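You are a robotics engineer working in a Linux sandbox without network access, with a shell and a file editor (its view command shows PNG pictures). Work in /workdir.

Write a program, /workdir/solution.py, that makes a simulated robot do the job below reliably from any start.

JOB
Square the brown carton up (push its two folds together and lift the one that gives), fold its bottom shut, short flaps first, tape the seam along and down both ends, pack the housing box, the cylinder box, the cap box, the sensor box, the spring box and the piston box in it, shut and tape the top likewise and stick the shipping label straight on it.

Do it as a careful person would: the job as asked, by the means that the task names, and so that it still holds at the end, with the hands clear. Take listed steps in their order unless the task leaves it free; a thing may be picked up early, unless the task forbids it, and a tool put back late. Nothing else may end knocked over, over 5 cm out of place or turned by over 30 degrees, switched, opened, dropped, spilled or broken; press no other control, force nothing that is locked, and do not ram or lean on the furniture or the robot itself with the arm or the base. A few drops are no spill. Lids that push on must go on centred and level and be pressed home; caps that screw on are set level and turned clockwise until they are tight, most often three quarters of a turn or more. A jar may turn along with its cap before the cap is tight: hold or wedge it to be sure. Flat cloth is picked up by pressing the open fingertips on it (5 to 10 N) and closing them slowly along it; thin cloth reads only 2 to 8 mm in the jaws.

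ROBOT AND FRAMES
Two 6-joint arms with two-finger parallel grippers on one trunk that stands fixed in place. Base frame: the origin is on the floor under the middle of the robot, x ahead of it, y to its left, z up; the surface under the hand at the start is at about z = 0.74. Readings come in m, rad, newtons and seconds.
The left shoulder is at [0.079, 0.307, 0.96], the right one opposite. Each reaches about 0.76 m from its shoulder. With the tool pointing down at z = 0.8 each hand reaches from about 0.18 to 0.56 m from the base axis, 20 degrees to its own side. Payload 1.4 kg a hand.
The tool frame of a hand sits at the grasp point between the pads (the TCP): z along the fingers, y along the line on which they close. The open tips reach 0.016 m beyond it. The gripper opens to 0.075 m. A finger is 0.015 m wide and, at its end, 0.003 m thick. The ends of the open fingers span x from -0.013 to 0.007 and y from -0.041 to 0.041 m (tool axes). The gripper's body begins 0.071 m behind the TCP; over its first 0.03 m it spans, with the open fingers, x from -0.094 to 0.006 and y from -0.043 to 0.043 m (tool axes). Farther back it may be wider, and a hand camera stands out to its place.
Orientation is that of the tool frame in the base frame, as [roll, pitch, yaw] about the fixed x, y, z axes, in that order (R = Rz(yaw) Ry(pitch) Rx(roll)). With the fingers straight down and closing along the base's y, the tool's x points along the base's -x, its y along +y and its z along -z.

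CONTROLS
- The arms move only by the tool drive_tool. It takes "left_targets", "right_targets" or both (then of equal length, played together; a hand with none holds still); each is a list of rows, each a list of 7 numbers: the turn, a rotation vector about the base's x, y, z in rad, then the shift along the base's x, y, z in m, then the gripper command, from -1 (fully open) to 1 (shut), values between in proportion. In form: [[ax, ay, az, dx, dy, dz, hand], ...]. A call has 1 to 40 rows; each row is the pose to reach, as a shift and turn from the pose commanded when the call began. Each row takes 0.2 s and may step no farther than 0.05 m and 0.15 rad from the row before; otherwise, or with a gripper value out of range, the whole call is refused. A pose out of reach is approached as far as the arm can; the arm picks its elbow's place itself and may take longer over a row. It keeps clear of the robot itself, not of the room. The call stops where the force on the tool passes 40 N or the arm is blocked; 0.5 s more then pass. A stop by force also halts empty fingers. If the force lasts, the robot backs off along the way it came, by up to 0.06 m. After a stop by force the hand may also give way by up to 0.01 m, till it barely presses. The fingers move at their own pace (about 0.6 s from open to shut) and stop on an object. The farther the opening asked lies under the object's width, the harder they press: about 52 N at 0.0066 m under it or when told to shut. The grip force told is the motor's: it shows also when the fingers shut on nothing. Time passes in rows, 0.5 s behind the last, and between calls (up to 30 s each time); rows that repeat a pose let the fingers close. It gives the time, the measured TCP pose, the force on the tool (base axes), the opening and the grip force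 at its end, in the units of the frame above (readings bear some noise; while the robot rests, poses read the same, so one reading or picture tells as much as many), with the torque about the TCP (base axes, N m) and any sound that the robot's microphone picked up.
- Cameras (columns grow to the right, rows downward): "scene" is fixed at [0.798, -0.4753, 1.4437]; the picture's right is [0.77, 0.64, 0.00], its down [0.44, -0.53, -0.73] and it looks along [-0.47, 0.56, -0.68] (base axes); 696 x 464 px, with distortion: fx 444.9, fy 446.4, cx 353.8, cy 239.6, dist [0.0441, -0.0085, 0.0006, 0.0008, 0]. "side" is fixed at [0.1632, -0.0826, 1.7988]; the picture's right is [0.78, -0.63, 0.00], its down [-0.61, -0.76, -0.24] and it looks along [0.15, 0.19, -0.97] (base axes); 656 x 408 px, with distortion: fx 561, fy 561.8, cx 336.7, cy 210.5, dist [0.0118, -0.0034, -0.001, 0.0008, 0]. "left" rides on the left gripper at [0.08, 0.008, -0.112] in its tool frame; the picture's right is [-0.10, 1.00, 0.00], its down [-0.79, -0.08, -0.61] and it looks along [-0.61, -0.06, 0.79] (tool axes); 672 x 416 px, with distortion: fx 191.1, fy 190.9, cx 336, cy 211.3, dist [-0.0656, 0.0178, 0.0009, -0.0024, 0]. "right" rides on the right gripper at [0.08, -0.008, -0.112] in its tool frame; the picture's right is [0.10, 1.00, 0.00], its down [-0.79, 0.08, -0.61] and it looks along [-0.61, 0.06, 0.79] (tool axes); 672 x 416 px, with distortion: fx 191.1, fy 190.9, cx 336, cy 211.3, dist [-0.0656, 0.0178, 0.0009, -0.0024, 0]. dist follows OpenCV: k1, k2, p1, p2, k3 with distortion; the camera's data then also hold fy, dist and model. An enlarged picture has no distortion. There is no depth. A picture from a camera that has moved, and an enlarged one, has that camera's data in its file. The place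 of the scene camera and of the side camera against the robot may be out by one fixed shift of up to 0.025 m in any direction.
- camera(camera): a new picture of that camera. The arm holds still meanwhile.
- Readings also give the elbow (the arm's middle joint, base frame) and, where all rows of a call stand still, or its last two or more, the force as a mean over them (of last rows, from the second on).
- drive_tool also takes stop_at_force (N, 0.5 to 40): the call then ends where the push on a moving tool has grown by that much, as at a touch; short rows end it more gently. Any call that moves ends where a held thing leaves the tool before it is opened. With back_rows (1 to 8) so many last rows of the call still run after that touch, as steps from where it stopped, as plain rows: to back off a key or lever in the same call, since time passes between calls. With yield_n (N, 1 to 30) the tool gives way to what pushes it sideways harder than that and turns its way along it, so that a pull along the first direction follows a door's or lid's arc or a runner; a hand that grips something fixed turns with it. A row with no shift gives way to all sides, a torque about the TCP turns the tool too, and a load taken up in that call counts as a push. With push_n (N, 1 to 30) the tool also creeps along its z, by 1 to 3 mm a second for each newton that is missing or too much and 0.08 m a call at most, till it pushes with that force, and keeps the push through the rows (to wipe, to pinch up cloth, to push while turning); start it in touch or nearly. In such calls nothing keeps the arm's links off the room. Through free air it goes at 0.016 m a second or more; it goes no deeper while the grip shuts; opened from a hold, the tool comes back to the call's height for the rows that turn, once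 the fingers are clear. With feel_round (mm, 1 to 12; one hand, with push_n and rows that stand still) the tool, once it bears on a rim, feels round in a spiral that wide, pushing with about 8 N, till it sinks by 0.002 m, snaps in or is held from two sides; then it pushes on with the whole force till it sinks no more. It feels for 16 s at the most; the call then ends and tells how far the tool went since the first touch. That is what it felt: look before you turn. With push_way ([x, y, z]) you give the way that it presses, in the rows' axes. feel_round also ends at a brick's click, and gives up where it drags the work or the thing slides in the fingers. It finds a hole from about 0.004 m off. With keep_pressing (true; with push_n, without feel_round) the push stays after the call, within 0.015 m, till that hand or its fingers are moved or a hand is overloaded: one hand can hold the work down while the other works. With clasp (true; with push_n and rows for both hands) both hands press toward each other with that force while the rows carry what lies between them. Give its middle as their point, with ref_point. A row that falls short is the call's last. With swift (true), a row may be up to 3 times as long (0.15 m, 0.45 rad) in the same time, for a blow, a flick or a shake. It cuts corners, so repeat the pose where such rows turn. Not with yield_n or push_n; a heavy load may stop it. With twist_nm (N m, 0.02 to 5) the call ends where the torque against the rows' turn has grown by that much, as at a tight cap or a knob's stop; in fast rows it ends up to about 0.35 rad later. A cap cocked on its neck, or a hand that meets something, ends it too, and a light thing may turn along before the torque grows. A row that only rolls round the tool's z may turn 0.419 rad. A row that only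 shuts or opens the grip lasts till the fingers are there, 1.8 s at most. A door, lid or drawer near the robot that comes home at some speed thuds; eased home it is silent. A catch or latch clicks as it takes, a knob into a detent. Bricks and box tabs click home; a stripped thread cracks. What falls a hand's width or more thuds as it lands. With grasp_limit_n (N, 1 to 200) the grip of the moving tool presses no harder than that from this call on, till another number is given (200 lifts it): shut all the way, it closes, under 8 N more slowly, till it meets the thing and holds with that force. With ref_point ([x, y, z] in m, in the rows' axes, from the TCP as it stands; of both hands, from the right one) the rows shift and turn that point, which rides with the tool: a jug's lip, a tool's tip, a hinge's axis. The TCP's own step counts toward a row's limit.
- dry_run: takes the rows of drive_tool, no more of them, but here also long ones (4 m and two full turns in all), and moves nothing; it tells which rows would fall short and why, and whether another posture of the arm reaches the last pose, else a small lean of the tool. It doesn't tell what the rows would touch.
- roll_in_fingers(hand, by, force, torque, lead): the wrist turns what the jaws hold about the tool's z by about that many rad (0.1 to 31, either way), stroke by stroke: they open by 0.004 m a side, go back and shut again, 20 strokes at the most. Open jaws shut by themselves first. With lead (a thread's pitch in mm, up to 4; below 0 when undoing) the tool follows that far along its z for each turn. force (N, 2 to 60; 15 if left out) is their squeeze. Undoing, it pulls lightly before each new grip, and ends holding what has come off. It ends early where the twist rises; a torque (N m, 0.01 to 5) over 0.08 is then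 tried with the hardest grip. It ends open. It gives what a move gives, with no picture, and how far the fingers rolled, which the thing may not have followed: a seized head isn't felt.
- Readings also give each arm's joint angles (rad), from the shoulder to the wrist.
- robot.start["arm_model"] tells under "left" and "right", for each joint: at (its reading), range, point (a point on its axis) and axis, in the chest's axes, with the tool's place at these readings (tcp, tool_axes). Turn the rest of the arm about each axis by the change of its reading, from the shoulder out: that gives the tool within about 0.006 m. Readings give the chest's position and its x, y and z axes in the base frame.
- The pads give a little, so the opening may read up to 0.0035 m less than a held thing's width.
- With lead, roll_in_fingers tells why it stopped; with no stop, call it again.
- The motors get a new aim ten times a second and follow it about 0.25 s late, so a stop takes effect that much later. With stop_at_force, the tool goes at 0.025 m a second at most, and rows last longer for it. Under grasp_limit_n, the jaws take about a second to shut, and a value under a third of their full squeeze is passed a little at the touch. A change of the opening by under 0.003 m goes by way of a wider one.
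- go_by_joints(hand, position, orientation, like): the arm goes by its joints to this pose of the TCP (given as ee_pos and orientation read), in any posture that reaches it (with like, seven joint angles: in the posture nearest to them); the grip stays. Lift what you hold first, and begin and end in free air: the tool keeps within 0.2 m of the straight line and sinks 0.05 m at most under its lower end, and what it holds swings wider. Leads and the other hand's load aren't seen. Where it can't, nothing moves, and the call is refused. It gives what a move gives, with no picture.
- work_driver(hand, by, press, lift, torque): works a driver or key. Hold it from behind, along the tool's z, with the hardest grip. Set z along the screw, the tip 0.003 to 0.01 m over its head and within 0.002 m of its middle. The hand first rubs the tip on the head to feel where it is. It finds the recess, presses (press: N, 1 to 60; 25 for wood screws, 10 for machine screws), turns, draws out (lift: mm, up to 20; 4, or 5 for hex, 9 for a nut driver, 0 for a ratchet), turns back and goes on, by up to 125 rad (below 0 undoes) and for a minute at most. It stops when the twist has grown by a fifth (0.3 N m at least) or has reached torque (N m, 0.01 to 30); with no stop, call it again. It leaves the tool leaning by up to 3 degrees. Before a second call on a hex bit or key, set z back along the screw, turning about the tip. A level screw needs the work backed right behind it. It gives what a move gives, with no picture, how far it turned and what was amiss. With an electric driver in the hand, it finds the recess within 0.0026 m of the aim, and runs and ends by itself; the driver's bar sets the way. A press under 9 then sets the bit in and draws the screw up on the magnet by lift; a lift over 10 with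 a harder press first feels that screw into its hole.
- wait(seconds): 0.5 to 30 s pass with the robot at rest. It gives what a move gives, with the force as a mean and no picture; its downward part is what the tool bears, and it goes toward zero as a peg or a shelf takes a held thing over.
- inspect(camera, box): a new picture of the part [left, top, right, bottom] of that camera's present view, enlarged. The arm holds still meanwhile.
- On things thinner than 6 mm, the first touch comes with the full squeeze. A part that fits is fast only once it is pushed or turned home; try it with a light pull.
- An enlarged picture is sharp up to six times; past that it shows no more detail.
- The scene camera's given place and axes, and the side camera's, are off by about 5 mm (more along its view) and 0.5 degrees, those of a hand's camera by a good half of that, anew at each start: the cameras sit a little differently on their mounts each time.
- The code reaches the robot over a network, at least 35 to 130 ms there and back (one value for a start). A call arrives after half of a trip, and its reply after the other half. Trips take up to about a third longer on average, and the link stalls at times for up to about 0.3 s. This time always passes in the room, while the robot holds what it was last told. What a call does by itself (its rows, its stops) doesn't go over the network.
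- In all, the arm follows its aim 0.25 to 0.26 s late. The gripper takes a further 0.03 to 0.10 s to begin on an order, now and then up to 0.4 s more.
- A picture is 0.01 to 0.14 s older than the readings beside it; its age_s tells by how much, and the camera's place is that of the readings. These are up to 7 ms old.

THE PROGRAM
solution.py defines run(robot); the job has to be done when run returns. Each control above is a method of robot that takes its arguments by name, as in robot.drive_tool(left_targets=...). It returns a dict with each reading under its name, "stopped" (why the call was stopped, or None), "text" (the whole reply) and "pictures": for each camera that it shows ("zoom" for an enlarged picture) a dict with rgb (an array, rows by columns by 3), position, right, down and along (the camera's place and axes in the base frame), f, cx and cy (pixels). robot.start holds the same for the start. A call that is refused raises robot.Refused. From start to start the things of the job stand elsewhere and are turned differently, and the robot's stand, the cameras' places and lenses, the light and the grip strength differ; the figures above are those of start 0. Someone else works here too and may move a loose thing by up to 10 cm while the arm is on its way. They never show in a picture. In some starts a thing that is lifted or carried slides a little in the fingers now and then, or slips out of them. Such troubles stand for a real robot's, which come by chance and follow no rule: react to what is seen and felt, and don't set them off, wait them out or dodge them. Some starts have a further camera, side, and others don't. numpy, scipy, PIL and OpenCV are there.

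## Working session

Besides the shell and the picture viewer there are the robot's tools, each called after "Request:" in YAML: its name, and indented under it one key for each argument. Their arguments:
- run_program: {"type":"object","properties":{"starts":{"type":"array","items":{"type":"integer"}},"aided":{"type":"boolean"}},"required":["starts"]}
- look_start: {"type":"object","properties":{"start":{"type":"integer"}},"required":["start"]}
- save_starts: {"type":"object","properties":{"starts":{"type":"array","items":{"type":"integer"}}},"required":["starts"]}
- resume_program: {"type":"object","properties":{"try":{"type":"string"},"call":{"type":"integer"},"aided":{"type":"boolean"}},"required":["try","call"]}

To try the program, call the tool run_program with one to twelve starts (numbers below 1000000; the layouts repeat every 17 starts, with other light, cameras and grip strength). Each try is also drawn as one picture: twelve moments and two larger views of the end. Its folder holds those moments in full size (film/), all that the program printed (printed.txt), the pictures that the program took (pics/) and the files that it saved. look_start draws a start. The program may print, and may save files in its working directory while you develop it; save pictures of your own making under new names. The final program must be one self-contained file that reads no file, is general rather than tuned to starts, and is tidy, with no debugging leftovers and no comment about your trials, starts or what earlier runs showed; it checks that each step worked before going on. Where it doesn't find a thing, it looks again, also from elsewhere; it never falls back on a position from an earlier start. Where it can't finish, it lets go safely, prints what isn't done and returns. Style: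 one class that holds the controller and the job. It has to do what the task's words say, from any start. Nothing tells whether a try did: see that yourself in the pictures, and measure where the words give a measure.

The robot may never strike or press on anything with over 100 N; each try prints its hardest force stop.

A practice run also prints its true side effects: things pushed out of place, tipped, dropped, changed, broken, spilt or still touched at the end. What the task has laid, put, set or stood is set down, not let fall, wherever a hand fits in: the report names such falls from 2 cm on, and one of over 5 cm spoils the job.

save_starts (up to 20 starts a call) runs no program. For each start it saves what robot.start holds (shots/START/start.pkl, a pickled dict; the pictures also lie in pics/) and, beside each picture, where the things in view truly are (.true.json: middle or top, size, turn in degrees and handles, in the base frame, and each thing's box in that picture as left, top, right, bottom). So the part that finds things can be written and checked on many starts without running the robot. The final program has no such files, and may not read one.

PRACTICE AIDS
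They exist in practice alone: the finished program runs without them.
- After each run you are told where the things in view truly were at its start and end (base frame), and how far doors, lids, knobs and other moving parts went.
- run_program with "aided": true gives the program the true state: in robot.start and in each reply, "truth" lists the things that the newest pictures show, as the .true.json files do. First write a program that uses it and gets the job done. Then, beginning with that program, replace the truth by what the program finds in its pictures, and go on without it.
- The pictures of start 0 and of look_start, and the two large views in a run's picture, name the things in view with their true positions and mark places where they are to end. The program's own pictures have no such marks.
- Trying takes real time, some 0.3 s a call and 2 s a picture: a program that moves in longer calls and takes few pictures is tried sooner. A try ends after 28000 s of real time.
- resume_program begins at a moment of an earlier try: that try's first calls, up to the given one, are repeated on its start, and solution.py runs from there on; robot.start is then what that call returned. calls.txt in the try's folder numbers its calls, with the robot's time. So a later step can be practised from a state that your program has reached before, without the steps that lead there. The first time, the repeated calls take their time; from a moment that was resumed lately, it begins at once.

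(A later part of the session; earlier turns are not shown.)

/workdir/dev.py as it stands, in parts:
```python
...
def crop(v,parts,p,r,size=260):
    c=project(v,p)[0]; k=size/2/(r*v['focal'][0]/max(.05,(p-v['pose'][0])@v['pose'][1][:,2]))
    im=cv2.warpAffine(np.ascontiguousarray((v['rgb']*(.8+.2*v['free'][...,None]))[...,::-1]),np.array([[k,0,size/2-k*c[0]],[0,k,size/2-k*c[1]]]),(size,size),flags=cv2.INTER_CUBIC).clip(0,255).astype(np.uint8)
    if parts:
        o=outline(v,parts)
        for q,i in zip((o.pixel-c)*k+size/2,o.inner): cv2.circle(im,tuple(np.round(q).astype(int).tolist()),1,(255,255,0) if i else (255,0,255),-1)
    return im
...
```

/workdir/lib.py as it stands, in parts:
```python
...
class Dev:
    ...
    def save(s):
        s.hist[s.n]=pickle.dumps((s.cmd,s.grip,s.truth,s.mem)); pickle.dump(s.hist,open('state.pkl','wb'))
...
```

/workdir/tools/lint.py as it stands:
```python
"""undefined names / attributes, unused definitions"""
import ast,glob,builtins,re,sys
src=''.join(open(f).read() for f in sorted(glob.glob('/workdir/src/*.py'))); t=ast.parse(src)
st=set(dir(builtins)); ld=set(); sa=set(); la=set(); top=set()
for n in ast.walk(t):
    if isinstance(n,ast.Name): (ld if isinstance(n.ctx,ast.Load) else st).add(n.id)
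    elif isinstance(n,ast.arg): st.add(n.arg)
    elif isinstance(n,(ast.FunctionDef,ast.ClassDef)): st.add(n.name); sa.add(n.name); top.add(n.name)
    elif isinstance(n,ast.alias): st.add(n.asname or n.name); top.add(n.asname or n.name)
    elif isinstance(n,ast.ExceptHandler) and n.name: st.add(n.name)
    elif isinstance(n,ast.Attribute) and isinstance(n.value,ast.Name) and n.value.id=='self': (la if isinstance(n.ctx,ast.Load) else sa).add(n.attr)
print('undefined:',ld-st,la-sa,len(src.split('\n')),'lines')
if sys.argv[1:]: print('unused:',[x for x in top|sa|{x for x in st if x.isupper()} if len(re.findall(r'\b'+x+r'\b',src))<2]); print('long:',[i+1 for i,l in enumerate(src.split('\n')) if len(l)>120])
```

View /workdir/runs/120_start208/film.png

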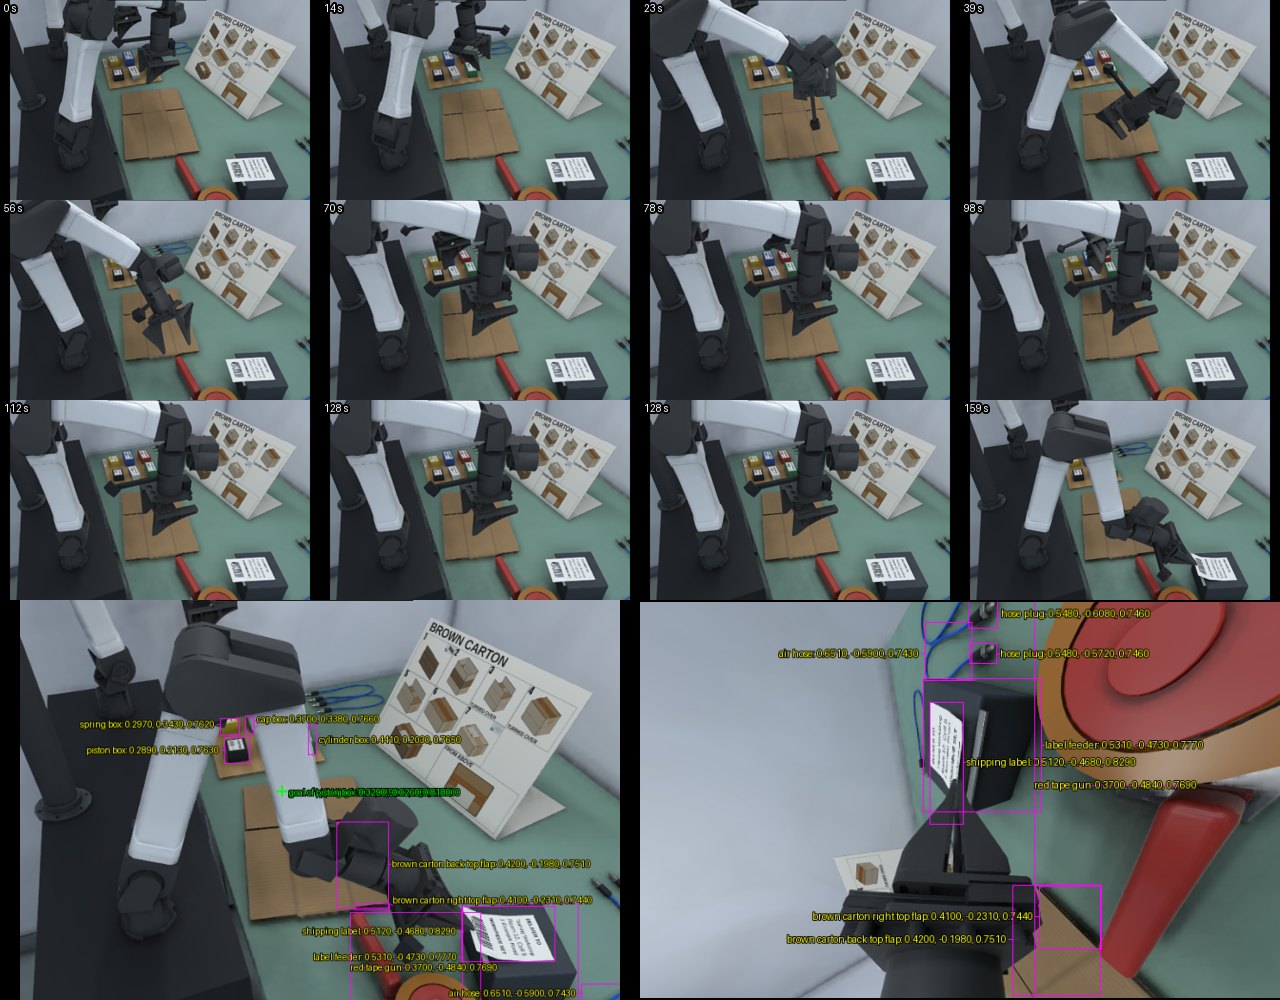

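```bash
cd /workdir; cat src/*.py > solution.py; cmp solution.py /tmp/solution_118.py && python3 tools/lint.py x; diff /tmp/solution_117.py solution.py; grep -n "open(\|pickle\|imwrite\|truth" solution.py
```

```text
undefined: set() {'site', 'upper', 'lying', 'corner', 'lower'} 2407 lines
unused: ['__init__']
long: []
1731c1731
<     def find(self, name, views, region, least=0.45):
---
>     def find(self, name, views, region, least=0.45, patience=1):
1734,1735c1734,1735
<         best, merit = None, 0
<         for middle in patches(mosaic(views, thing.colour, thing.height) * region, thing.width, region, thing.patches):
---
>         best, merit, like = None, 0, mosaic(views, thing.colour, thing.height)
>         for middle in patches(like * region, thing.width, region, patience * thing.patches):
2080,2081c2080,2082
<         place, merit, stance = max(((*self.find(stance, views, self.haunt(name, True), 0.55), stance)
<                                     for stance in stances), key=lambda found: found[1])
---
>         region = self.haunt(name, True) & (self.table > (0 if name in BOXES else -0.1))
>         place, merit, stance = max(((*self.find(stance, views, region, 0.55, 3), stance) for stance in stances),
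>                                    key=lambda found: found[1])
2278,2279c2279,2281
<         if self.taken[0] == "label" and seen_from(self.taken[1], self.places["label"])[0] > 0.008:
<             raise RuntimeError("the label's end no longer sticks out of the feeder")
---
>         if self.taken[0] == "label" and seen_from(self.taken[1], self.places["label"])[0] > 0.005:
>             self.retake_label()
>             return
2284a2287,2295
> 
>     def retake_label(self):
>         """Pinches a label that has slid back on the feeder once more, just in front of the feeder's edge."""
>         _, feeder, steps = self.taken
>         if seen_from(feeder, self.places["label"])[0] > 0.022:
>             raise RuntimeError("the label's end no longer sticks out of the feeder")
>         steps = at_site((0.004 + 0.001 * self.retries) * heading(feeder[2]), steps)
>         self.approach(steps[0])
>         self.move(*steps)
```

Request:
run_program:
  starts: [245,246,247,248,249,250,251,252,253,254]

```text
start 245: the program ran to its end; ended at 1507 s after 442 calls; force stops 0; side effects: none; picture: runs/121_start245/film.png
truly, at the start (base frame, m): housing box middle [0.525, 0.258, 0.763], turned -82.0 degrees; brown carton inside top [0.418, -0.123, 0.818], turned -92.0 degrees; cylinder box middle [0.539, 0.128, 0.765], turned -87.0 degrees; cap box middle [0.445, 0.249, 0.766], turned -85.0 degrees; sensor box middle [0.459, 0.12, 0.761], turned -81.0 degrees; spring box middle [0.373, 0.241, 0.762], turned -80.0 degrees; piston box middle [0.387, 0.112, 0.763], turned -86.0 degrees; shipping label middle [0.648, -0.504, 0.815], turned -71.0 degrees; brown carton front bottom flap middle [0.373, -0.121, 0.742], turned to 0.0 degrees (shut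 90.0, open 0.0); brown carton left bottom flap middle [0.379, -0.086, 0.748], turned to 0.0 degrees (shut 90.0, open 0.0); brown carton back bottom flap middle [0.367, -0.271, 0.751], turned to 0.0 degrees (shut 90.0, open 0.0); brown carton left wall middle [0.458, -0.089, 0.748], turned to 2.0 degrees (shut 90.0, open 0.0); brown carton back wall middle [0.451, -0.274, 0.751], turned to 178.0 degrees (shut 90.0, open 0.0); brown carton left top flap middle [0.538, -0.093, 0.748], turned to 0.0 degrees (shut 90.0, open 0.0); brown carton front top flap middle [0.541, -0.128, 0.742], turned to 0.0 degrees (shut 90.0, open 0.0); order board middle [0.448, 0.181, 0.744], turned -84.0 degrees
truly, at the end (base frame, m): brown carton middle [0.499, -0.037, 0.787], turned -43.0 degrees; housing box middle [0.512, -0.109, 0.762], turned 128.0 degrees; brown carton inside top [0.447, -0.093, 0.748], turned -43.0 degrees; cylinder box middle [0.466, -0.152, 0.764], turned -39.0 degrees; cap box middle [0.396, -0.087, 0.765], turned 135.0 degrees; sensor box middle [0.444, -0.052, 0.76], turned 137.0 degrees; spring box middle [0.429, -0.12, 0.796], turned -42.0 degrees; piston box middle [0.467, -0.071, 0.79], turned -48.0 degrees; shipping label middle [0.475, -0.069, 0.835], turned 46.0 degrees; brown carton back wall middle [0.397, -0.152, 0.787], turned to 91.5 degrees (shut 90.0, open 0.0); brown carton back top flap middle [0.423, -0.124, 0.833], turned to 89.8 degrees (shut 90.0, open 0.0); order board middle [0.448, 0.181, 0.744], turned -84.0 degrees; brown carton right top flap middle [0.501, -0.145, 0.829], turned to 89.9 degrees (shut 90.0, open 0.0); brown carton left top flap middle [0.395, -0.044, 0.829], turned to 89.9 degrees (shut 90.0, open 0.0); brown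 carton back bottom flap middle [0.423, -0.124, 0.742], turned to 90.0 degrees (shut 90.0, open 0.0); red tape gun middle [0.478, -0.544, 0.769], turned -98.0 degrees
truly, parts that move: brown carton front bottom flap turns from 90 (shut) to 0 (open) degrees: 0 at the start, -1.5 to 90.9 on the way, 90 at the end; brown carton left bottom flap turns from 90 (shut) to 0 (open) degrees: 0 at the start, -0.3 to 171.2 on the way, 89.7 at the end; brown carton back bottom flap turns from 90 (shut) to 0 (open) degrees: 0 at the start, -1.5 to 90.7 on the way, 90 at the end; brown carton left wall turns from 90 (shut) to 0 (open) degrees: 2 at the start, 2 to 121.8 on the way, 88.5 at the end; brown carton back wall turns from 90 (shut) to 0 (open) degrees: 178 at the start, 58.2 to 178 on the way, 91.5 at the end; brown carton left top flap turns from 90 (shut) to 0 (open) degrees: 0 at the start, 0 to 125.5 on the way, 89.9 at the end; brown carton front top flap turns from 90 (shut) to 0 (open) degrees: 0 at the start, -0.1 to 90.3 on the way, 90.2 at the end; brown carton back top flap turns from 90 (shut) to 0 (open) degrees: 0 at the start, -4.7 to 90.3 on the way, 89.8 at the end

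start 246: the program ran to its end; ended at 1437 s after 458 calls; force stops 0; side effects: none; picture: runs/121_start246/film.png
truly, at the start (base frame, m): brown carton middle [0.449, -0.041, 0.742], turned -93.0 degrees; housing box middle [0.449, 0.144, 0.763], turned 171.0 degrees; brown carton inside top [0.409, -0.039, 0.818], turned -93.0 degrees; cylinder box middle [0.321, 0.17, 0.765], turned 166.0 degrees; cap box middle [0.465, 0.223, 0.766], turned 168.0 degrees; sensor box middle [0.337, 0.248, 0.761], turned 172.0 degrees; spring box middle [0.479, 0.295, 0.762], turned 173.0 degrees; piston box middle [0.351, 0.32, 0.763], turned 167.0 degrees; shipping label middle [0.57, -0.389, 0.815], turned -103.0 degrees; brown carton front bottom flap middle [0.365, -0.037, 0.742], turned to 0.0 degrees (shut 90.0, open 0.0); order board middle [0.399, 0.241, 0.744], turned 169.0 degrees; brown carton left bottom flap middle [0.371, -0.002, 0.748], turned to 0.0 degrees (shut 90.0, open 0.0); brown carton back bottom flap middle [0.357, -0.187, 0.751], turned to 0.0 degrees (shut 90.0, open 0.0); brown carton right bottom flap middle [0.36, -0.222, 0.744], turned to -0.0 degrees (shut 90.0, open 0.0); brown carton left wall middle [0.45, -0.006, 0.748], turned to 2.0 degrees (shut 90.0, open 0.0); brown carton back wall middle [0.441, -0.191, 0.751], turned to 178.0 degrees (shut 90.0, open 0.0)
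truly, at the end (base frame, m): brown carton middle [0.478, -0.033, 0.787], turned -45.0 degrees; housing box middle [0.481, -0.107, 0.762], turned 132.0 degrees; brown carton inside top [0.423, -0.086, 0.748], turned -45.0 degrees; cylinder box middle [0.439, -0.147, 0.764], turned 136.0 degrees; cap box middle [0.376, -0.083, 0.765], turned 133.0 degrees; sensor box middle [0.419, -0.045, 0.76], turned 134.0 degrees; spring box middle [0.402, -0.116, 0.796], turned 135.0 degrees; piston box middle [0.443, -0.07, 0.791], turned 134.0 degrees; shipping label middle [0.399, -0.111, 0.835], turned -135.0 degrees; order board middle [0.399, 0.241, 0.744], turned 169.0 degrees; brown carton back wall middle [0.371, -0.144, 0.787], turned to 91.8 degrees (shut 90.0, open 0.0); red tape gun middle [0.394, -0.535, 0.769], turned -97.0 degrees; brown carton back top flap middle [0.398, -0.117, 0.833], turned to 90.2 degrees (shut 90.0, open 0.0); brown carton right top flap middle [0.475, -0.141, 0.829], turned to 89.9 degrees (shut 90.0, open 0.0); brown carton right wall middle [0.503, -0.168, 0.787], turned to 88.2 degrees (shut 90.0, open 0.0); brown carton back bottom flap middle [0.398, -0.117, 0.742], turned to 90.0 degrees (shut 90.0, open 0.0)
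truly, parts that move: brown carton front bottom flap turns from 90 (shut) to 0 (open) degrees: 0 at the start, 0 to 90.9 on the way, 90 at the end; brown carton left bottom flap turns from 90 (shut) to 0 (open) degrees: 0 at the start, -0.4 to 172 on the way, 89.7 at the end; brown carton back bottom flap turns from 90 (shut) to 0 (open) degrees: 0 at the start, -1.1 to 90.6 on the way, 90 at the end; brown carton right bottom flap turns from 90 (shut) to 0 (open) degrees: -0 at the start, -0 to 170.8 on the way, 89.7 at the end; brown carton left wall turns from 90 (shut) to 0 (open) degrees: 2 at the start, 2 to 90.4 on the way, 88.2 at the end; brown carton back wall turns from 90 (shut) to 0 (open) degrees: 178 at the start, 53.3 to 178 on the way, 91.8 at the end; brown carton right wall turns from 90 (shut) to 0 (open) degrees: 2 at the start, 2 to 126.7 on the way, 88.2 at the end; brown carton left top flap turns from 90 (shut) to 0 (open) degrees: 0 at the start, -0.6 to 112.9 on the way, 89.9 at the end

start 247: the program ran to its end; ended at 1468 s after 444 calls; force stops 0; side effects: none; picture: runs/121_start247/film.png
truly, at the start (base frame, m): brown carton middle [0.432, -0.011, 0.742], turned -81.0 degrees; housing box middle [0.478, 0.394, 0.763], turned -73.0 degrees; brown carton inside top [0.392, -0.017, 0.818], turned -81.0 degrees; cylinder box middle [0.511, 0.268, 0.765], turned -78.0 degrees; cap box middle [0.401, 0.373, 0.766], turned -76.0 degrees; sensor box middle [0.434, 0.248, 0.761], turned -72.0 degrees; spring box middle [0.33, 0.355, 0.762], turned -71.0 degrees; piston box middle [0.363, 0.229, 0.763], turned -77.0 degrees; shipping label middle [0.53, -0.424, 0.815], turned -59.0 degrees; brown carton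 left bottom flap middle [0.347, 0.012, 0.748], turned to 0.0 degrees (shut 90.0, open 0.0); brown carton front bottom flap middle [0.349, -0.024, 0.742], turned to 0.0 degrees (shut 90.0, open 0.0); order board middle [0.413, 0.306, 0.744], turned -75.0 degrees; brown carton left wall middle [0.426, 0.024, 0.748], turned to 2.0 degrees (shut 90.0, open 0.0); brown carton back bottom flap middle [0.371, -0.172, 0.751], turned to 0.0 degrees (shut 90.0, open 0.0); brown carton right bottom flap middle [0.38, -0.206, 0.744], turned to -0.0 degrees (shut 90.0, open 0.0); brown carton back wall middle [0.454, -0.159, 0.751], turned to 178.0 degrees (shut 90.0, open 0.0)
truly, at the end (base frame, m): brown carton middle [0.476, -0.006, 0.787], turned -41.0 degrees; housing box middle [0.487, -0.078, 0.762], turned 134.0 degrees; brown carton inside top [0.425, -0.063, 0.748], turned -41.0 degrees; cylinder box middle [0.449, -0.122, 0.764], turned -38.0 degrees; cap box middle [0.377, -0.061, 0.765], turned 136.0 degrees; sensor box middle [0.42, -0.022, 0.76], turned -43.0 degrees; spring box middle [0.409, -0.094, 0.796], turned -41.0 degrees; piston box middle [0.445, -0.044, 0.791], turned 136.0 degrees; shipping label middle [0.455, -0.037, 0.835], turned 49.0 degrees; red tape gun middle [0.341, -0.423, 0.769], turned -74.0 degrees; order board middle [0.413, 0.306, 0.744], turned -75.0 degrees; brown carton back wall middle [0.378, -0.124, 0.787], turned to 92.1 degrees (shut 90.0, open 0.0); brown carton back top flap middle [0.404, -0.096, 0.833], turned to 89.6 degrees (shut 90.0, open 0.0); label feeder middle [0.553, -0.41, 0.777], turned -59.0 degrees; brown carton right top flap middle [0.482, -0.115, 0.829], turned to 89.9 degrees (shut 90.0, open 0.0); brown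 carton back bottom flap middle [0.404, -0.096, 0.742], turned to 90.0 degrees (shut 90.0, open 0.0)
truly, parts that move: brown carton left bottom flap turns from 90 (shut) to 0 (open) degrees: 0 at the start, -0.3 to 170 on the way, 89.7 at the end; brown carton front bottom flap turns from 90 (shut) to 0 (open) degrees: 0 at the start, 0 to 90.8 on the way, 90 at the end; brown carton left wall turns from 90 (shut) to 0 (open) degrees: 2 at the start, 2 to 91.5 on the way, 87.9 at the end; brown carton back bottom flap turns from 90 (shut) to 0 (open) degrees: 0 at the start, -0.8 to 90.5 on the way, 90 at the end; brown carton right bottom flap turns from 90 (shut) to 0 (open) degrees: -0 at the start, -0 to 172 on the way, 89.7 at the end; brown carton back wall turns from 90 (shut) to 0 (open) degrees: 178 at the start, 52.8 to 178 on the way, 92.1 at the end; brown carton left top flap turns from 90 (shut) to 0 (open) degrees: 0 at the start, -0.3 to 112.3 on the way, 89.9 at the end; brown carton front top flap turns from 90 (shut) to 0 (open) degrees: 0 at the start, -0.8 to 90.3 on the way, 90.2 at the end

start 248: the program ran to its end; ended at 1570 s after 485 calls; force stops 0; side effects: none; picture: runs/121_start248/film.png
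truly, at the start (base frame, m): brown carton middle [0.342, 0.166, 0.742], turned -91.0 degrees; housing box middle [0.381, 0.54, 0.763], turned -89.0 degrees; brown carton inside top [0.303, 0.167, 0.818], turned -91.0 degrees; cylinder box middle [0.379, 0.41, 0.765], turned -94.0 degrees; cap box middle [0.301, 0.542, 0.766], turned -92.0 degrees; sensor box middle [0.299, 0.412, 0.761], turned -88.0 degrees; spring box middle [0.228, 0.543, 0.762], turned -87.0 degrees; piston box middle [0.226, 0.413, 0.763], turned -93.0 degrees; shipping label middle [0.48, -0.303, 0.815], turned -110.0 degrees; brown carton back bottom flap middle [0.255, 0.018, 0.751], turned to 0.0 degrees (shut 90.0, open 0.0); brown carton back wall middle [0.339, 0.016, 0.751], turned to 178.0 degrees (shut 90.0, open 0.0); brown carton right wall middle [0.338, -0.019, 0.744], turned to 2.0 degrees (shut 90.0, open 0.0); order board middle [0.295, 0.474, 0.744], turned -91.0 degrees; brown carton back top flap middle [0.423, 0.014, 0.751], turned to 0.0 degrees (shut 90.0, open 0.0); brown carton right top flap middle [0.418, -0.021, 0.744], turned to -0.0 degrees (shut 90.0, open 0.0); brown carton front bottom flap middle [0.259, 0.168, 0.742], turned to 0.1 degrees (shut 90.0, open 0.0)
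truly, at the end (base frame, m): brown carton middle [0.466, -0.03, 0.787], turned -45.0 degrees; housing box middle [0.472, -0.1, 0.762], turned 129.0 degrees; brown carton inside top [0.412, -0.084, 0.748], turned -45.0 degrees; cylinder box middle [0.433, -0.148, 0.764], turned 137.0 degrees; cap box middle [0.368, -0.086, 0.765], turned -45.0 degrees; sensor box middle [0.405, -0.04, 0.76], turned -45.0 degrees; spring box middle [0.39, -0.112, 0.796], turned 137.0 degrees; piston box middle [0.429, -0.065, 0.791], turned 131.0 degrees; shipping label middle [0.387, -0.114, 0.835], turned -134.0 degrees; red tape gun middle [0.304, -0.344, 0.769], turned -71.0 degrees; order board middle [0.295, 0.474, 0.744], turned -91.0 degrees; brown carton back wall middle [0.362, -0.143, 0.787], turned to 92.2 degrees (shut 90.0, open 0.0); brown carton back top flap middle [0.389, -0.116, 0.833], turned to 90.1 degrees (shut 90.0, open 0.0); label feeder middle [0.504, -0.312, 0.777], turned -110.0 degrees; brown carton right top flap middle [0.465, -0.139, 0.829], turned to 89.9 degrees (shut 90.0, open 0.0); hose plug middle [0.498, -0.422, 0.746], turned -90.0 degrees
truly, parts that move: brown carton back bottom flap turns from 90 (shut) to 0 (open) degrees: 0 at the start, -1.8 to 90.5 on the way, 90 at the end; brown carton back wall turns from 90 (shut) to 0 (open) degrees: 178 at the start, 54.1 to 178 on the way, 92.2 at the end; brown carton right wall turns from 90 (shut) to 0 (open) degrees: 2 at the start, 2 to 125.9 on the way, 87.8 at the end; brown carton back top flap turns from 90 (shut) to 0 (open) degrees: 0 at the start, -5.1 to 90.3 on the way, 90.1 at the end; brown carton right top flap turns from 90 (shut) to 0 (open) degrees: -0 at the start, -0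 to 101.8 on the way, 89.9 at the end; brown carton front bottom flap turns from 90 (shut) to 0 (open) degrees: 0.1 at the start, 0.1 to 90.7 on the way, 90 at the end; brown carton left bottom flap turns from 90 (shut) to 0 (open) degrees: 0 at the start, -0.6 to 170.9 on the way, 89.7 at the end; brown carton left wall turns from 90 (shut) to 0 (open) degrees: 2 at the start, 2 to 90.2 on the way, 87.8 at the end

start 249: the program ran to its end; ended at 1582 s after 497 calls; force stops 0; side effects: none; picture: runs/121_start249/film.png
truly, at the start (base frame, m): brown carton middle [0.46, -0.055, 0.742], turned -90.0 degrees; housing box middle [0.509, 0.373, 0.763], turned -70.0 degrees; brown carton inside top [0.42, -0.055, 0.818], turned -90.0 degrees; cylinder box middle [0.55, 0.25, 0.765], turned -75.0 degrees; cap box middle [0.433, 0.348, 0.766], turned -73.0 degrees; sensor box middle [0.474, 0.225, 0.761], turned -69.0 degrees; spring box middle [0.364, 0.325, 0.762], turned -68.0 degrees; piston box middle [0.405, 0.202, 0.763], turned -74.0 degrees; shipping label middle [0.589, -0.425, 0.815], turned -90.0 degrees; brown carton front bottom flap middle [0.376, -0.055, 0.742], turned to 0.0 degrees (shut 90.0, open 0.0); order board middle [0.45, 0.282, 0.744], turned -72.0 degrees; brown carton back bottom flap middle [0.376, -0.205, 0.751], turned to 0.0 degrees (shut 90.0, open 0.0); brown carton left bottom flap middle [0.38, -0.02, 0.748], turned to 0.0 degrees (shut 90.0, open 0.0); brown carton right bottom flap middle [0.38, -0.24, 0.744], turned to -0.0 degrees (shut 90.0, open 0.0); brown carton left wall middle [0.46, -0.02, 0.748], turned to 2.0 degrees (shut 90.0, open 0.0); brown carton back wall middle [0.46, -0.205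, 0.751], turned to 178.0 degrees (shut 90.0, open 0.0)
truly, at the end (base frame, m): brown carton middle [0.498, -0.026, 0.787], turned -42.0 degrees; housing box middle [0.508, -0.097, 0.762], turned 133.0 degrees; brown carton inside top [0.447, -0.083, 0.748], turned -42.0 degrees; cylinder box middle [0.465, -0.139, 0.764], turned -40.0 degrees; cap box middle [0.396, -0.076, 0.765], turned -47.0 degrees; sensor box middle [0.438, -0.035, 0.76], turned -42.0 degrees; spring box middle [0.429, -0.11, 0.796], turned -40.0 degrees; piston box middle [0.459, -0.057, 0.79], turned -45.0 degrees; shipping label middle [0.425, -0.112, 0.835], turned -132.0 degrees; red tape gun middle [0.4, -0.503, 0.769], turned -87.0 degrees; order board middle [0.45, 0.282, 0.744], turned -72.0 degrees; brown carton back wall middle [0.398, -0.143, 0.787], turned to 91.3 degrees (shut 90.0, open 0.0); brown carton back top flap middle [0.423, -0.114, 0.833], turned to 90.1 degrees (shut 90.0, open 0.0); brown carton right top flap middle [0.502, -0.134, 0.829], turned to 89.9 degrees (shut 90.0, open 0.0); brown carton back bottom flap middle [0.423, -0.114, 0.742], turned to 90.0 degrees (shut 90.0, open 0.0); brown carton left top flap middle [0.394, -0.035, 0.829], turned to 89.9 degrees (shut 90.0, open 0.0)
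truly, parts that move: brown carton front bottom flap turns from 90 (shut) to 0 (open) degrees: 0 at the start, -1.5 to 90.8 on the way, 90 at the end; brown carton back bottom flap turns from 90 (shut) to 0 (open) degrees: 0 at the start, -1.3 to 90.7 on the way, 90 at the end; brown carton left bottom flap turns from 90 (shut) to 0 (open) degrees: 0 at the start, -0.2 to 167.3 on the way, 89.7 at the end; brown carton right bottom flap turns from 90 (shut) to 0 (open) degrees: -0 at the start, -0 to 172 on the way, 89.7 at the end; brown carton left wall turns from 90 (shut) to 0 (open) degrees: 2 at the start, 2 to 91.1 on the way, 88.7 at the end; brown carton back wall turns from 90 (shut) to 0 (open) degrees: 178 at the start, 49.5 to 178 on the way, 91.3 at the end; brown carton right wall turns from 90 (shut) to 0 (open) degrees: 2 at the start, 2 to 130.5 on the way, 88.7 at the end; brown carton left top flap turns from 90 (shut) to 0 (open) degrees: 0 at the start, -1.5 to 122.4 on the way, 89.9 at the end
Trouble: the piston is not where it was

start 250: the program ran to its end; ended at 1409 s after 442 calls; force stops 0; side effects: none; picture: runs/121_start250/film.png
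truly, at the start (base frame, m): brown carton middle [0.396, 0.189, 0.742], turned -81.0 degrees; housing box middle [0.339, 0.531, 0.763], turned 7.0 degrees; brown carton inside top [0.356, 0.183, 0.818], turned -81.0 degrees; cylinder box middle [0.469, 0.542, 0.765], turned 2.0 degrees; cap box middle [0.346, 0.451, 0.766], turned 4.0 degrees; sensor box middle [0.475, 0.462, 0.761], turned 8.0 degrees; spring box middle [0.352, 0.378, 0.762], turned 9.0 degrees; piston box middle [0.482, 0.389, 0.763], turned 3.0 degrees; shipping label middle [0.57, -0.298, 0.815], turned -93.0 degrees; brown carton back bottom flap middle [0.336, 0.028, 0.751], turned to 0.0 degrees (shut 90.0, open 0.0); brown carton right bottom flap middle [0.345, -0.006, 0.744], turned to -0.0 degrees (shut 90.0, open 0.0); brown carton back wall middle [0.418, 0.041, 0.751], turned to 178.0 degrees (shut 90.0, open 0.0); brown carton front bottom flap middle [0.313, 0.176, 0.742], turned to 0.0 degrees (shut 90.0, open 0.0); brown carton right wall middle [0.424, 0.006, 0.744], turned to 2.0 degrees (shut 90.0, open 0.0); brown carton left bottom flap middle [0.311, 0.211, 0.748], turned to 0.0 degrees (shut 90.0, open 0.0); order board middle [0.414, 0.452, 0.744], turned 5.0 degrees
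truly, at the end (base frame, m): brown carton middle [0.477, -0.009, 0.787], turned -42.0 degrees; housing box middle [0.488, -0.082, 0.762], turned -50.0 degrees; brown carton inside top [0.426, -0.066, 0.748], turned -42.0 degrees; cylinder box middle [0.443, -0.125, 0.764], turned -38.0 degrees; cap box middle [0.372, -0.062, 0.765], turned -45.0 degrees; sensor box middle [0.415, -0.021, 0.76], turned -41.0 degrees; piston box middle [0.443, -0.045, 0.791], turned -45.0 degrees; shipping label middle [0.405, -0.093, 0.835], turned -133.0 degrees; red tape gun middle [0.411, -0.368, 0.769], turned -89.0 degrees; order board middle [0.414, 0.452, 0.744], turned 5.0 degrees; brown carton back wall middle [0.377, -0.126, 0.787], turned to 91.6 degrees (shut 90.0, open 0.0); brown carton back top flap middle [0.403, -0.097, 0.833], turned to 90.1 degrees (shut 90.0, open 0.0); brown carton right top flap middle [0.481, -0.117, 0.829], turned to 89.9 degrees (shut 90.0, open 0.0); brown carton back bottom flap middle [0.403, -0.097, 0.742], turned to 90.0 degrees (shut 90.0, open 0.0); brown carton right wall middle [0.51, -0.142, 0.787], turned to 88.4 degrees (shut 90.0, open 0.0); brown carton left top flap middle [0.373, -0.017, 0.829], turned to 89.9 degrees (shut 90.0, open 0.0)
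truly, parts that move: brown carton back bottom flap turns from 90 (shut) to 0 (open) degrees: 0 at the start, -1.2 to 90.7 on the way, 90 at the end; brown carton right bottom flap turns from 90 (shut) to 0 (open) degrees: -0 at the start, -0 to 172 on the way, 89.7 at the end; brown carton back wall turns from 90 (shut) to 0 (open) degrees: 178 at the start, 52.2 to 178 on the way, 91.6 at the end; brown carton front bottom flap turns from 90 (shut) to 0 (open) degrees: 0 at the start, 0 to 90.9 on the way, 90 at the end; brown carton right wall turns from 90 (shut) to 0 (open) degrees: 2 at the start, 2 to 127.8 on the way, 88.4 at the end; brown carton left bottom flap turns from 90 (shut) to 0 (open) degrees: 0 at the start, -0.3 to 171.5 on the way, 89.7 at the end; brown carton left wall turns from 90 (shut) to 0 (open) degrees: 2 at the start, 2 to 91.5 on the way, 88.4 at the end; brown carton back top flap turns from 90 (shut) to 0 (open) degrees: 0 at the start, -4.6 to 90.3 on the way, 90.1 at the end

start 251: the program ran to its end; ended at 1715 s after 531 calls; force stops 0; side effects: none; picture: runs/121_start251/film.png
truly, at the start (base frame, m): housing box middle [0.477, 0.444, 0.763], turned -75.0 degrees; brown carton inside top [0.401, 0.046, 0.819], turned -99.0 degrees; cylinder box middle [0.506, 0.317, 0.765], turned -80.0 degrees; cap box middle [0.399, 0.426, 0.766], turned -78.0 degrees; sensor box middle [0.428, 0.299, 0.761], turned -74.0 degrees; spring box middle [0.328, 0.41, 0.762], turned -73.0 degrees; piston box middle [0.357, 0.283, 0.763], turned -79.0 degrees; shipping label middle [0.555, -0.285, 0.815], turned -74.0 degrees; brown carton back bottom flap middle [0.335, -0.095, 0.751], turned to 0.0 degrees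 (shut 90.0, open 0.0); brown carton right bottom flap middle [0.333, -0.13, 0.744], turned to -0.0 degrees (shut 90.0, open 0.0); brown carton front bottom flap middle [0.357, 0.053, 0.742], turned to 0.0 degrees (shut 90.0, open 0.0); brown carton left bottom flap middle [0.367, 0.087, 0.749], turned to 0.0 degrees (shut 90.0, open 0.0); brown carton back wall middle [0.418, -0.108, 0.751], turned to 178.0 degrees (shut 90.0, open 0.0); brown carton right wall middle [0.412, -0.143, 0.744], turned to 2.0 degrees (shut 90.0, open 0.0); order board middle [0.41, 0.359, 0.744], turned -77.0 degrees; brown carton left wall middle [0.446, 0.075, 0.749], turned to 2.0 degrees (shut 90.0, open 0.0)
truly, at the end (base frame, m): brown carton middle [0.491, -0.002, 0.787], turned -39.0 degrees; housing box middle [0.505, -0.073, 0.762], turned 136.0 degrees; brown carton inside top [0.443, -0.061, 0.748], turned -39.0 degrees; cylinder box middle [0.464, -0.118, 0.764], turned -36.0 degrees; cap box middle [0.391, -0.058, 0.765], turned 137.0 degrees; sensor box middle [0.434, -0.018, 0.76], turned -41.0 degrees; spring box middle [0.424, -0.089, 0.796], turned -39.0 degrees; piston box middle [0.459, -0.039, 0.79], turned -41.0 degrees; shipping label middle [0.418, -0.09, 0.835], turned -130.0 degrees; red tape gun middle [0.399, -0.359, 0.769], turned -93.0 degrees; order board middle [0.41, 0.359, 0.744], turned -77.0 degrees; brown carton back wall middle [0.394, -0.121, 0.787], turned to 90.1 degrees (shut 90.0, open 0.0); brown carton back top flap middle [0.418, -0.091, 0.833], turned to 90.1 degrees (shut 90.0, open 0.0); brown carton right top flap middle [0.5, -0.108, 0.829], turned to 89.9 degrees (shut 90.0, open 0.0); label feeder middle [0.58, -0.278, 0.777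], turned -74.0 degrees; brown carton back bottom flap middle [0.418, -0.091, 0.742], turned to 90.0 degrees (shut 90.0, open 0.0)
truly, parts that move: brown carton back bottom flap turns from 90 (shut) to 0 (open) degrees: 0 at the start, -1.4 to 90.8 on the way, 90 at the end; brown carton right bottom flap turns from 90 (shut) to 0 (open) degrees: -0 at the start, -0.3 to 164.8 on the way, 89.7 at the end; brown carton front bottom flap turns from 90 (shut) to 0 (open) degrees: 0 at the start, 0 to 90.7 on the way, 90 at the end; brown carton left bottom flap turns from 90 (shut) to 0 (open) degrees: 0 at the start, 0 to 171.5 on the way, 89.7 at the end; brown carton back wall turns from 90 (shut) to 0 (open) degrees: 178 at the start, 57.1 to 178 on the way, 90.1 at the end; brown carton right wall turns from 90 (shut) to 0 (open) degrees: 2 at the start, 2 to 122.9 on the way, 89.9 at the end; brown carton left wall turns from 90 (shut) to 0 (open) degrees: 2 at the start, 2 to 122.9 on the way, 89.9 at the end; brown carton back top flap turns from 90 (shut) to 0 (open) degrees: -0 at the start, -6.9 to 90.3 on the way, 90.1 at the end
Trouble: something holds the right hand back

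start 252: the program ran to its end; ended at 1494 s after 457 calls; force stops 0; side effects: none; picture: runs/121_start252/film.png
truly, at the start (base frame, m): brown carton middle [0.475, 0.023, 0.742], turned -62.0 degrees; housing box middle [0.355, 0.239, 0.763], turned 96.0 degrees; brown carton inside top [0.44, 0.004, 0.818], turned -62.0 degrees; cylinder box middle [0.345, 0.369, 0.765], turned 91.0 degrees; cap box middle [0.435, 0.245, 0.766], turned 93.0 degrees; sensor box middle [0.425, 0.375, 0.761], turned 97.0 degrees; spring box middle [0.508, 0.251, 0.762], turned 98.0 degrees; piston box middle [0.498, 0.38, 0.763], turned 92.0 degrees; shipping label middle [0.636, -0.411, 0.815], turned -91.0 degrees; order board middle [0.435, 0.313, 0.744], turned 94.0 degrees; brown carton left bottom flap middle [0.388, 0.016, 0.748], turned to 0.0 degrees (shut 90.0, open 0.0); brown carton front bottom flap middle [0.401, -0.017, 0.742], turned to 0.0 degrees (shut 90.0, open 0.0); brown carton left wall middle [0.458, 0.054, 0.748], turned to 2.0 degrees (shut 90.0, open 0.0); brown carton back bottom flap middle [0.472, -0.149, 0.751], turned to 0.0 degrees (shut 90.0, open 0.0); brown carton left top flap middle [0.529, 0.092, 0.748], turned to 0.0 degrees (shut 90.0, open 0.0); brown carton right bottom flap middle [0.492, -0.178, 0.744], turned to -0.0 degrees (shut 90.0, open 0.0)
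truly, at the end (base frame, m): brown carton middle [0.472, 0.012, 0.787], turned -40.0 degrees; housing box middle [0.486, -0.06, 0.762], turned 133.0 degrees; brown carton inside top [0.423, -0.047, 0.748], turned -40.0 degrees; cylinder box middle [0.444, -0.105, 0.764], turned -38.0 degrees; cap box middle [0.376, -0.042, 0.765], turned -41.0 degrees; sensor box middle [0.419, -0.003, 0.76], turned -38.0 degrees; spring box middle [0.408, -0.075, 0.796], turned 142.0 degrees; piston box middle [0.445, -0.025, 0.791], turned 138.0 degrees; shipping label middle [0.401, -0.069, 0.835], turned -131.0 degrees; red tape gun middle [0.428, -0.414, 0.769], turned -91.0 degrees; order board middle [0.435, 0.313, 0.744], turned 94.0 degrees; brown carton back wall middle [0.378, -0.109, 0.787], turned to 91.9 degrees (shut 90.0, open 0.0); brown carton back top flap middle [0.402, -0.08, 0.833], turned to 90.1 degrees (shut 90.0, open 0.0); brown carton right top flap middle [0.481, -0.096, 0.829], turned to 89.9 degrees (shut 90.0, open 0.0); brown carton back bottom flap middle [0.402, -0.08, 0.742], turned to 90.0 degrees (shut 90.0, open 0.0); brown carton right wall middle [0.511, -0.12, 0.787], turned to 88.1 degrees (shut 90.0, open 0.0)
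truly, parts that move: brown carton left bottom flap turns from 90 (shut) to 0 (open) degrees: 0 at the start, -1.3 to 170 on the way, 89.7 at the end; brown carton front bottom flap turns from 90 (shut) to 0 (open) degrees: 0 at the start, -1.1 to 90.8 on the way, 90 at the end; brown carton left wall turns from 90 (shut) to 0 (open) degrees: 2 at the start, 2 to 91.2 on the way, 88.1 at the end; brown carton back bottom flap turns from 90 (shut) to 0 (open) degrees: 0 at the start, -1.4 to 90.6 on the way, 90 at the end; brown carton left top flap turns from 90 (shut) to 0 (open) degrees: 0 at the start, -2.3 to 110.6 on the way, 89.9 at the end; brown carton right bottom flap turns from 90 (shut) to 0 (open) degrees: -0 at the start, -0 to 170.6 on the way, 89.7 at the end; brown carton front top flap turns from 90 (shut) to 0 (open) degrees: 0 at the start, -0.6 to 90.3 on the way, 90.2 at the end; brown carton back wall turns from 90 (shut) to 0 (open) degrees: 178 at the start, 54.2 to 178 on the way, 91.9 at the end

start 253: the program ran to its end; ended at 1612 s after 493 calls; force stops 0; side effects: none; picture: runs/121_start253/film.png
truly, at the start (base frame, m): brown carton middle [0.443, -0.098, 0.742], turned -47.0 degrees; housing box middle [0.343, 0.139, 0.763], turned 93.0 degrees; brown carton inside top [0.414, -0.125, 0.818], turned -47.0 degrees; cylinder box middle [0.339, 0.269, 0.765], turned 88.0 degrees; cap box middle [0.423, 0.141, 0.766], turned 90.0 degrees; sensor box middle [0.419, 0.271, 0.761], turned 94.0 degrees; spring box middle [0.496, 0.143, 0.762], turned 95.0 degrees; piston box middle [0.492, 0.273, 0.763], turned 89.0 degrees; shipping label middle [0.583, -0.47, 0.815], turned -122.0 degrees; order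 board middle [0.426, 0.209, 0.744], turned 91.0 degrees; brown carton left bottom flap middle [0.361, -0.127, 0.748], turned to 0.0 degrees (shut 90.0, open 0.0); brown carton front bottom flap middle [0.382, -0.155, 0.742], turned to 0.0 degrees (shut 90.0, open 0.0); brown carton left wall middle [0.419, -0.072, 0.748], turned to 2.0 degrees (shut 90.0, open 0.0); brown carton left top flap middle [0.478, -0.018, 0.748], turned to 0.0 degrees (shut 90.0, open 0.0); brown carton front top flap middle [0.505, -0.041, 0.742], turned to 0.0 degrees (shut 90.0, open 0.0); brown carton back bottom flap middle [0.484, -0.265, 0.751], turned to 0.0 degrees (shut 90.0, open 0.0)
truly, at the end (base frame, m): brown carton middle [0.473, -0.015, 0.787], turned -44.0 degrees; housing box middle [0.483, -0.088, 0.762], turned 128.0 degrees; brown carton inside top [0.419, -0.07, 0.748], turned -44.0 degrees; cylinder box middle [0.441, -0.13, 0.764], turned 136.0 degrees; cap box middle [0.376, -0.067, 0.765], turned -47.0 degrees; sensor box middle [0.416, -0.025, 0.76], turned -43.0 degrees; spring box middle [0.405, -0.098, 0.795], turned 137.0 degrees; piston box middle [0.442, -0.05, 0.79], turned -48.0 degrees; shipping label middle [0.395, -0.096, 0.835], turned -134.0 degrees; red tape gun middle [0.406, -0.514, 0.769], turned -94.0 degrees; brown carton back wall middle [0.368, -0.128, 0.787], turned to 91.7 degrees (shut 90.0, open 0.0); order board middle [0.426, 0.209, 0.744], turned 91.0 degrees; brown carton back top flap middle [0.395, -0.1, 0.833], turned to 90.2 degrees (shut 90.0, open 0.0); brown carton right top flap middle [0.473, -0.123, 0.829], turned to 89.9 degrees (shut 90.0, open 0.0); brown carton right wall middle [0.5, -0.149, 0.787], turned to 88.3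 degrees (shut 90.0, open 0.0); brown carton back bottom flap middle [0.395, -0.1, 0.742], turned to 90.0 degrees (shut 90.0, open 0.0)
truly, parts that move: brown carton left bottom flap turns from 90 (shut) to 0 (open) degrees: 0 at the start, -0.1 to 171.9 on the way, 89.7 at the end; brown carton front bottom flap turns from 90 (shut) to 0 (open) degrees: 0 at the start, 0 to 90.8 on the way, 90 at the end; brown carton left wall turns from 90 (shut) to 0 (open) degrees: 2 at the start, 2 to 91.2 on the way, 88.3 at the end; brown carton left top flap turns from 90 (shut) to 0 (open) degrees: 0 at the start, 0 to 121.6 on the way, 89.9 at the end; brown carton front top flap turns from 90 (shut) to 0 (open) degrees: 0 at the start, -1 to 90.3 on the way, 90.2 at the end; brown carton back bottom flap turns from 90 (shut) to 0 (open) degrees: 0 at the start, -1.2 to 90.5 on the way, 90 at the end; brown carton back wall turns from 90 (shut) to 0 (open) degrees: 178 at the start, 56.7 to 178 on the way, 91.7 at the end; brown carton right bottom flap turns from 90 (shut) to 0 (open) degrees: -0 at the start, -0 to 166.6 on the way, 89.7 at the end

start 254: the program ran to its end; ended at 1648 s after 505 calls; force stops 0; side effects: none; picture: runs/121_start254/film.png
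truly, at the start (base frame, m): brown carton middle [0.367, 0.103, 0.742], turned -93.0 degrees; housing box middle [0.218, 0.363, 0.763], turned 96.0 degrees; brown carton inside top [0.328, 0.105, 0.818], turned -93.0 degrees; cylinder box middle [0.209, 0.492, 0.765], turned 91.0 degrees; cap box middle [0.298, 0.369, 0.766], turned 93.0 degrees; sensor box middle [0.288, 0.498, 0.761], turned 97.0 degrees; spring box middle [0.371, 0.374, 0.762], turned 98.0 degrees; piston box middle [0.361, 0.504, 0.763], turned 92.0 degrees; shipping label middle [0.454, -0.276, 0.815], turned -110.0 degrees; brown carton back bottom flap middle [0.275, -0.042, 0.751], turned to 0.0 degrees (shut 90.0, open 0.0); brown carton front bottom flap middle [0.284, 0.107, 0.742], turned to 0.0 degrees (shut 90.0, open 0.0); brown carton back wall middle [0.359, -0.047, 0.751], turned to 178.0 degrees (shut 90.0, open 0.0); brown carton left bottom flap middle [0.289, 0.142, 0.748], turned to 0.0 degrees (shut 90.0, open 0.0); brown carton left wall middle [0.369, 0.138, 0.748], turned to 2.0 degrees (shut 90.0, open 0.0); brown carton back top flap middle [0.443, -0.052, 0.751], turned to 0.0 degrees (shut 90.0, open 0.0); brown carton front top flap middle [0.451, 0.098, 0.742], turned to 0.0 degrees (shut 90.0, open 0.0)
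truly, at the end (base frame, m): brown carton middle [0.477, -0.004, 0.787], turned -44.0 degrees; housing box middle [0.479, -0.076, 0.762], turned -47.0 degrees; brown carton inside top [0.424, -0.059, 0.748], turned -44.0 degrees; cylinder box middle [0.438, -0.12, 0.764], turned -46.0 degrees; cap box middle [0.372, -0.051, 0.765], turned 135.0 degrees; sensor box middle [0.418, -0.012, 0.76], turned 131.0 degrees; piston box middle [0.44, -0.035, 0.791], turned -43.0 degrees; shipping label middle [0.397, -0.087, 0.835], turned -134.0 degrees; red tape gun middle [0.282, -0.4, 0.769], turned -92.0 degrees; order board middle [0.298, 0.437, 0.744], turned 94.0 degrees; label feeder middle [0.479, -0.285, 0.777], turned -110.0 degrees; brown carton back wall middle [0.373, -0.118, 0.787], turned to 91.5 degrees (shut 90.0, open 0.0); brown carton back top flap middle [0.4, -0.09, 0.833], turned to 90.1 degrees (shut 90.0, open 0.0); hose plug middle [0.498, 0.442, 0.746], turned 90.0 degrees; hose plug middle [0.498, -0.472, 0.746], turned -90.0 degrees; hose plug middle [0.498, 0.478, 0.746], turned -90.0 degrees
truly, parts that move: brown carton back bottom flap turns from 90 (shut) to 0 (open) degrees: 0 at the start, -2.2 to 90.7 on the way, 90 at the end; brown carton front bottom flap turns from 90 (shut) to 0 (open) degrees: 0 at the start, 0 to 90.9 on the way, 90 at the end; brown carton back wall turns from 90 (shut) to 0 (open) degrees: 178 at the start, 55.6 to 178 on the way, 91.5 at the end; brown carton left bottom flap turns from 90 (shut) to 0 (open) degrees: 0 at the start, -1.1 to 171.1 on the way, 89.7 at the end; brown carton left wall turns from 90 (shut) to 0 (open) degrees: 2 at the start, 2 to 89.7 on the way, 88.5 at the end; brown carton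 back top flap turns from 90 (shut) to 0 (open) degrees: 0 at the start, -4.9 to 90.3 on the way, 90.1 at the end; brown carton front top flap turns from 90 (shut) to 0 (open) degrees: 0 at the start, -1.3 to 90.3 on the way, 90.2 at the end; brown carton left top flap turns from 90 (shut) to 0 (open) degrees: 0 at the start, 0 to 120.4 on the way, 89.9 at the end
Trouble: stopped in row 7 (left hand): the held thing left the tool; the commanded pose is now the measured one
Trouble: stopped in row 7 (left hand): the arm was blocked; the commanded pose is now the measured one
Trouble: stopped in row 7 (left hand): the held thing left the tool; the commanded pose is now the measured one
```

```bash
cd /workdir; python3 tools/ends.py 121; cp v/a.png v/ends121.png; python3 - <<'E'
from PIL import Image, ImageDraw
import glob,os
for s,(a,b) in ((250,(270,365)),(254,(230,425))):
    fs=[f for f in sorted(glob.glob(f'runs/121_start{s}/pics/*_left.png')) if a<=int(os.path.basename(f)[:3])<=b][-30:]
    M=Image.new('RGB',(5*400,((len(fs)+4)//5)*250))
    for i,f in enumerate(fs):
        im=Image.open(f).convert('RGB').crop((96,0,576,300)).resize((400,250)); ImageDraw.Draw(im).text((3,3),os.path.basename(f),fill='yellow'); M.paste(im,(i%5*400,i//5*250))
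    M.save(f'v/p{s}.png')
E
```

```text
(no output)
```

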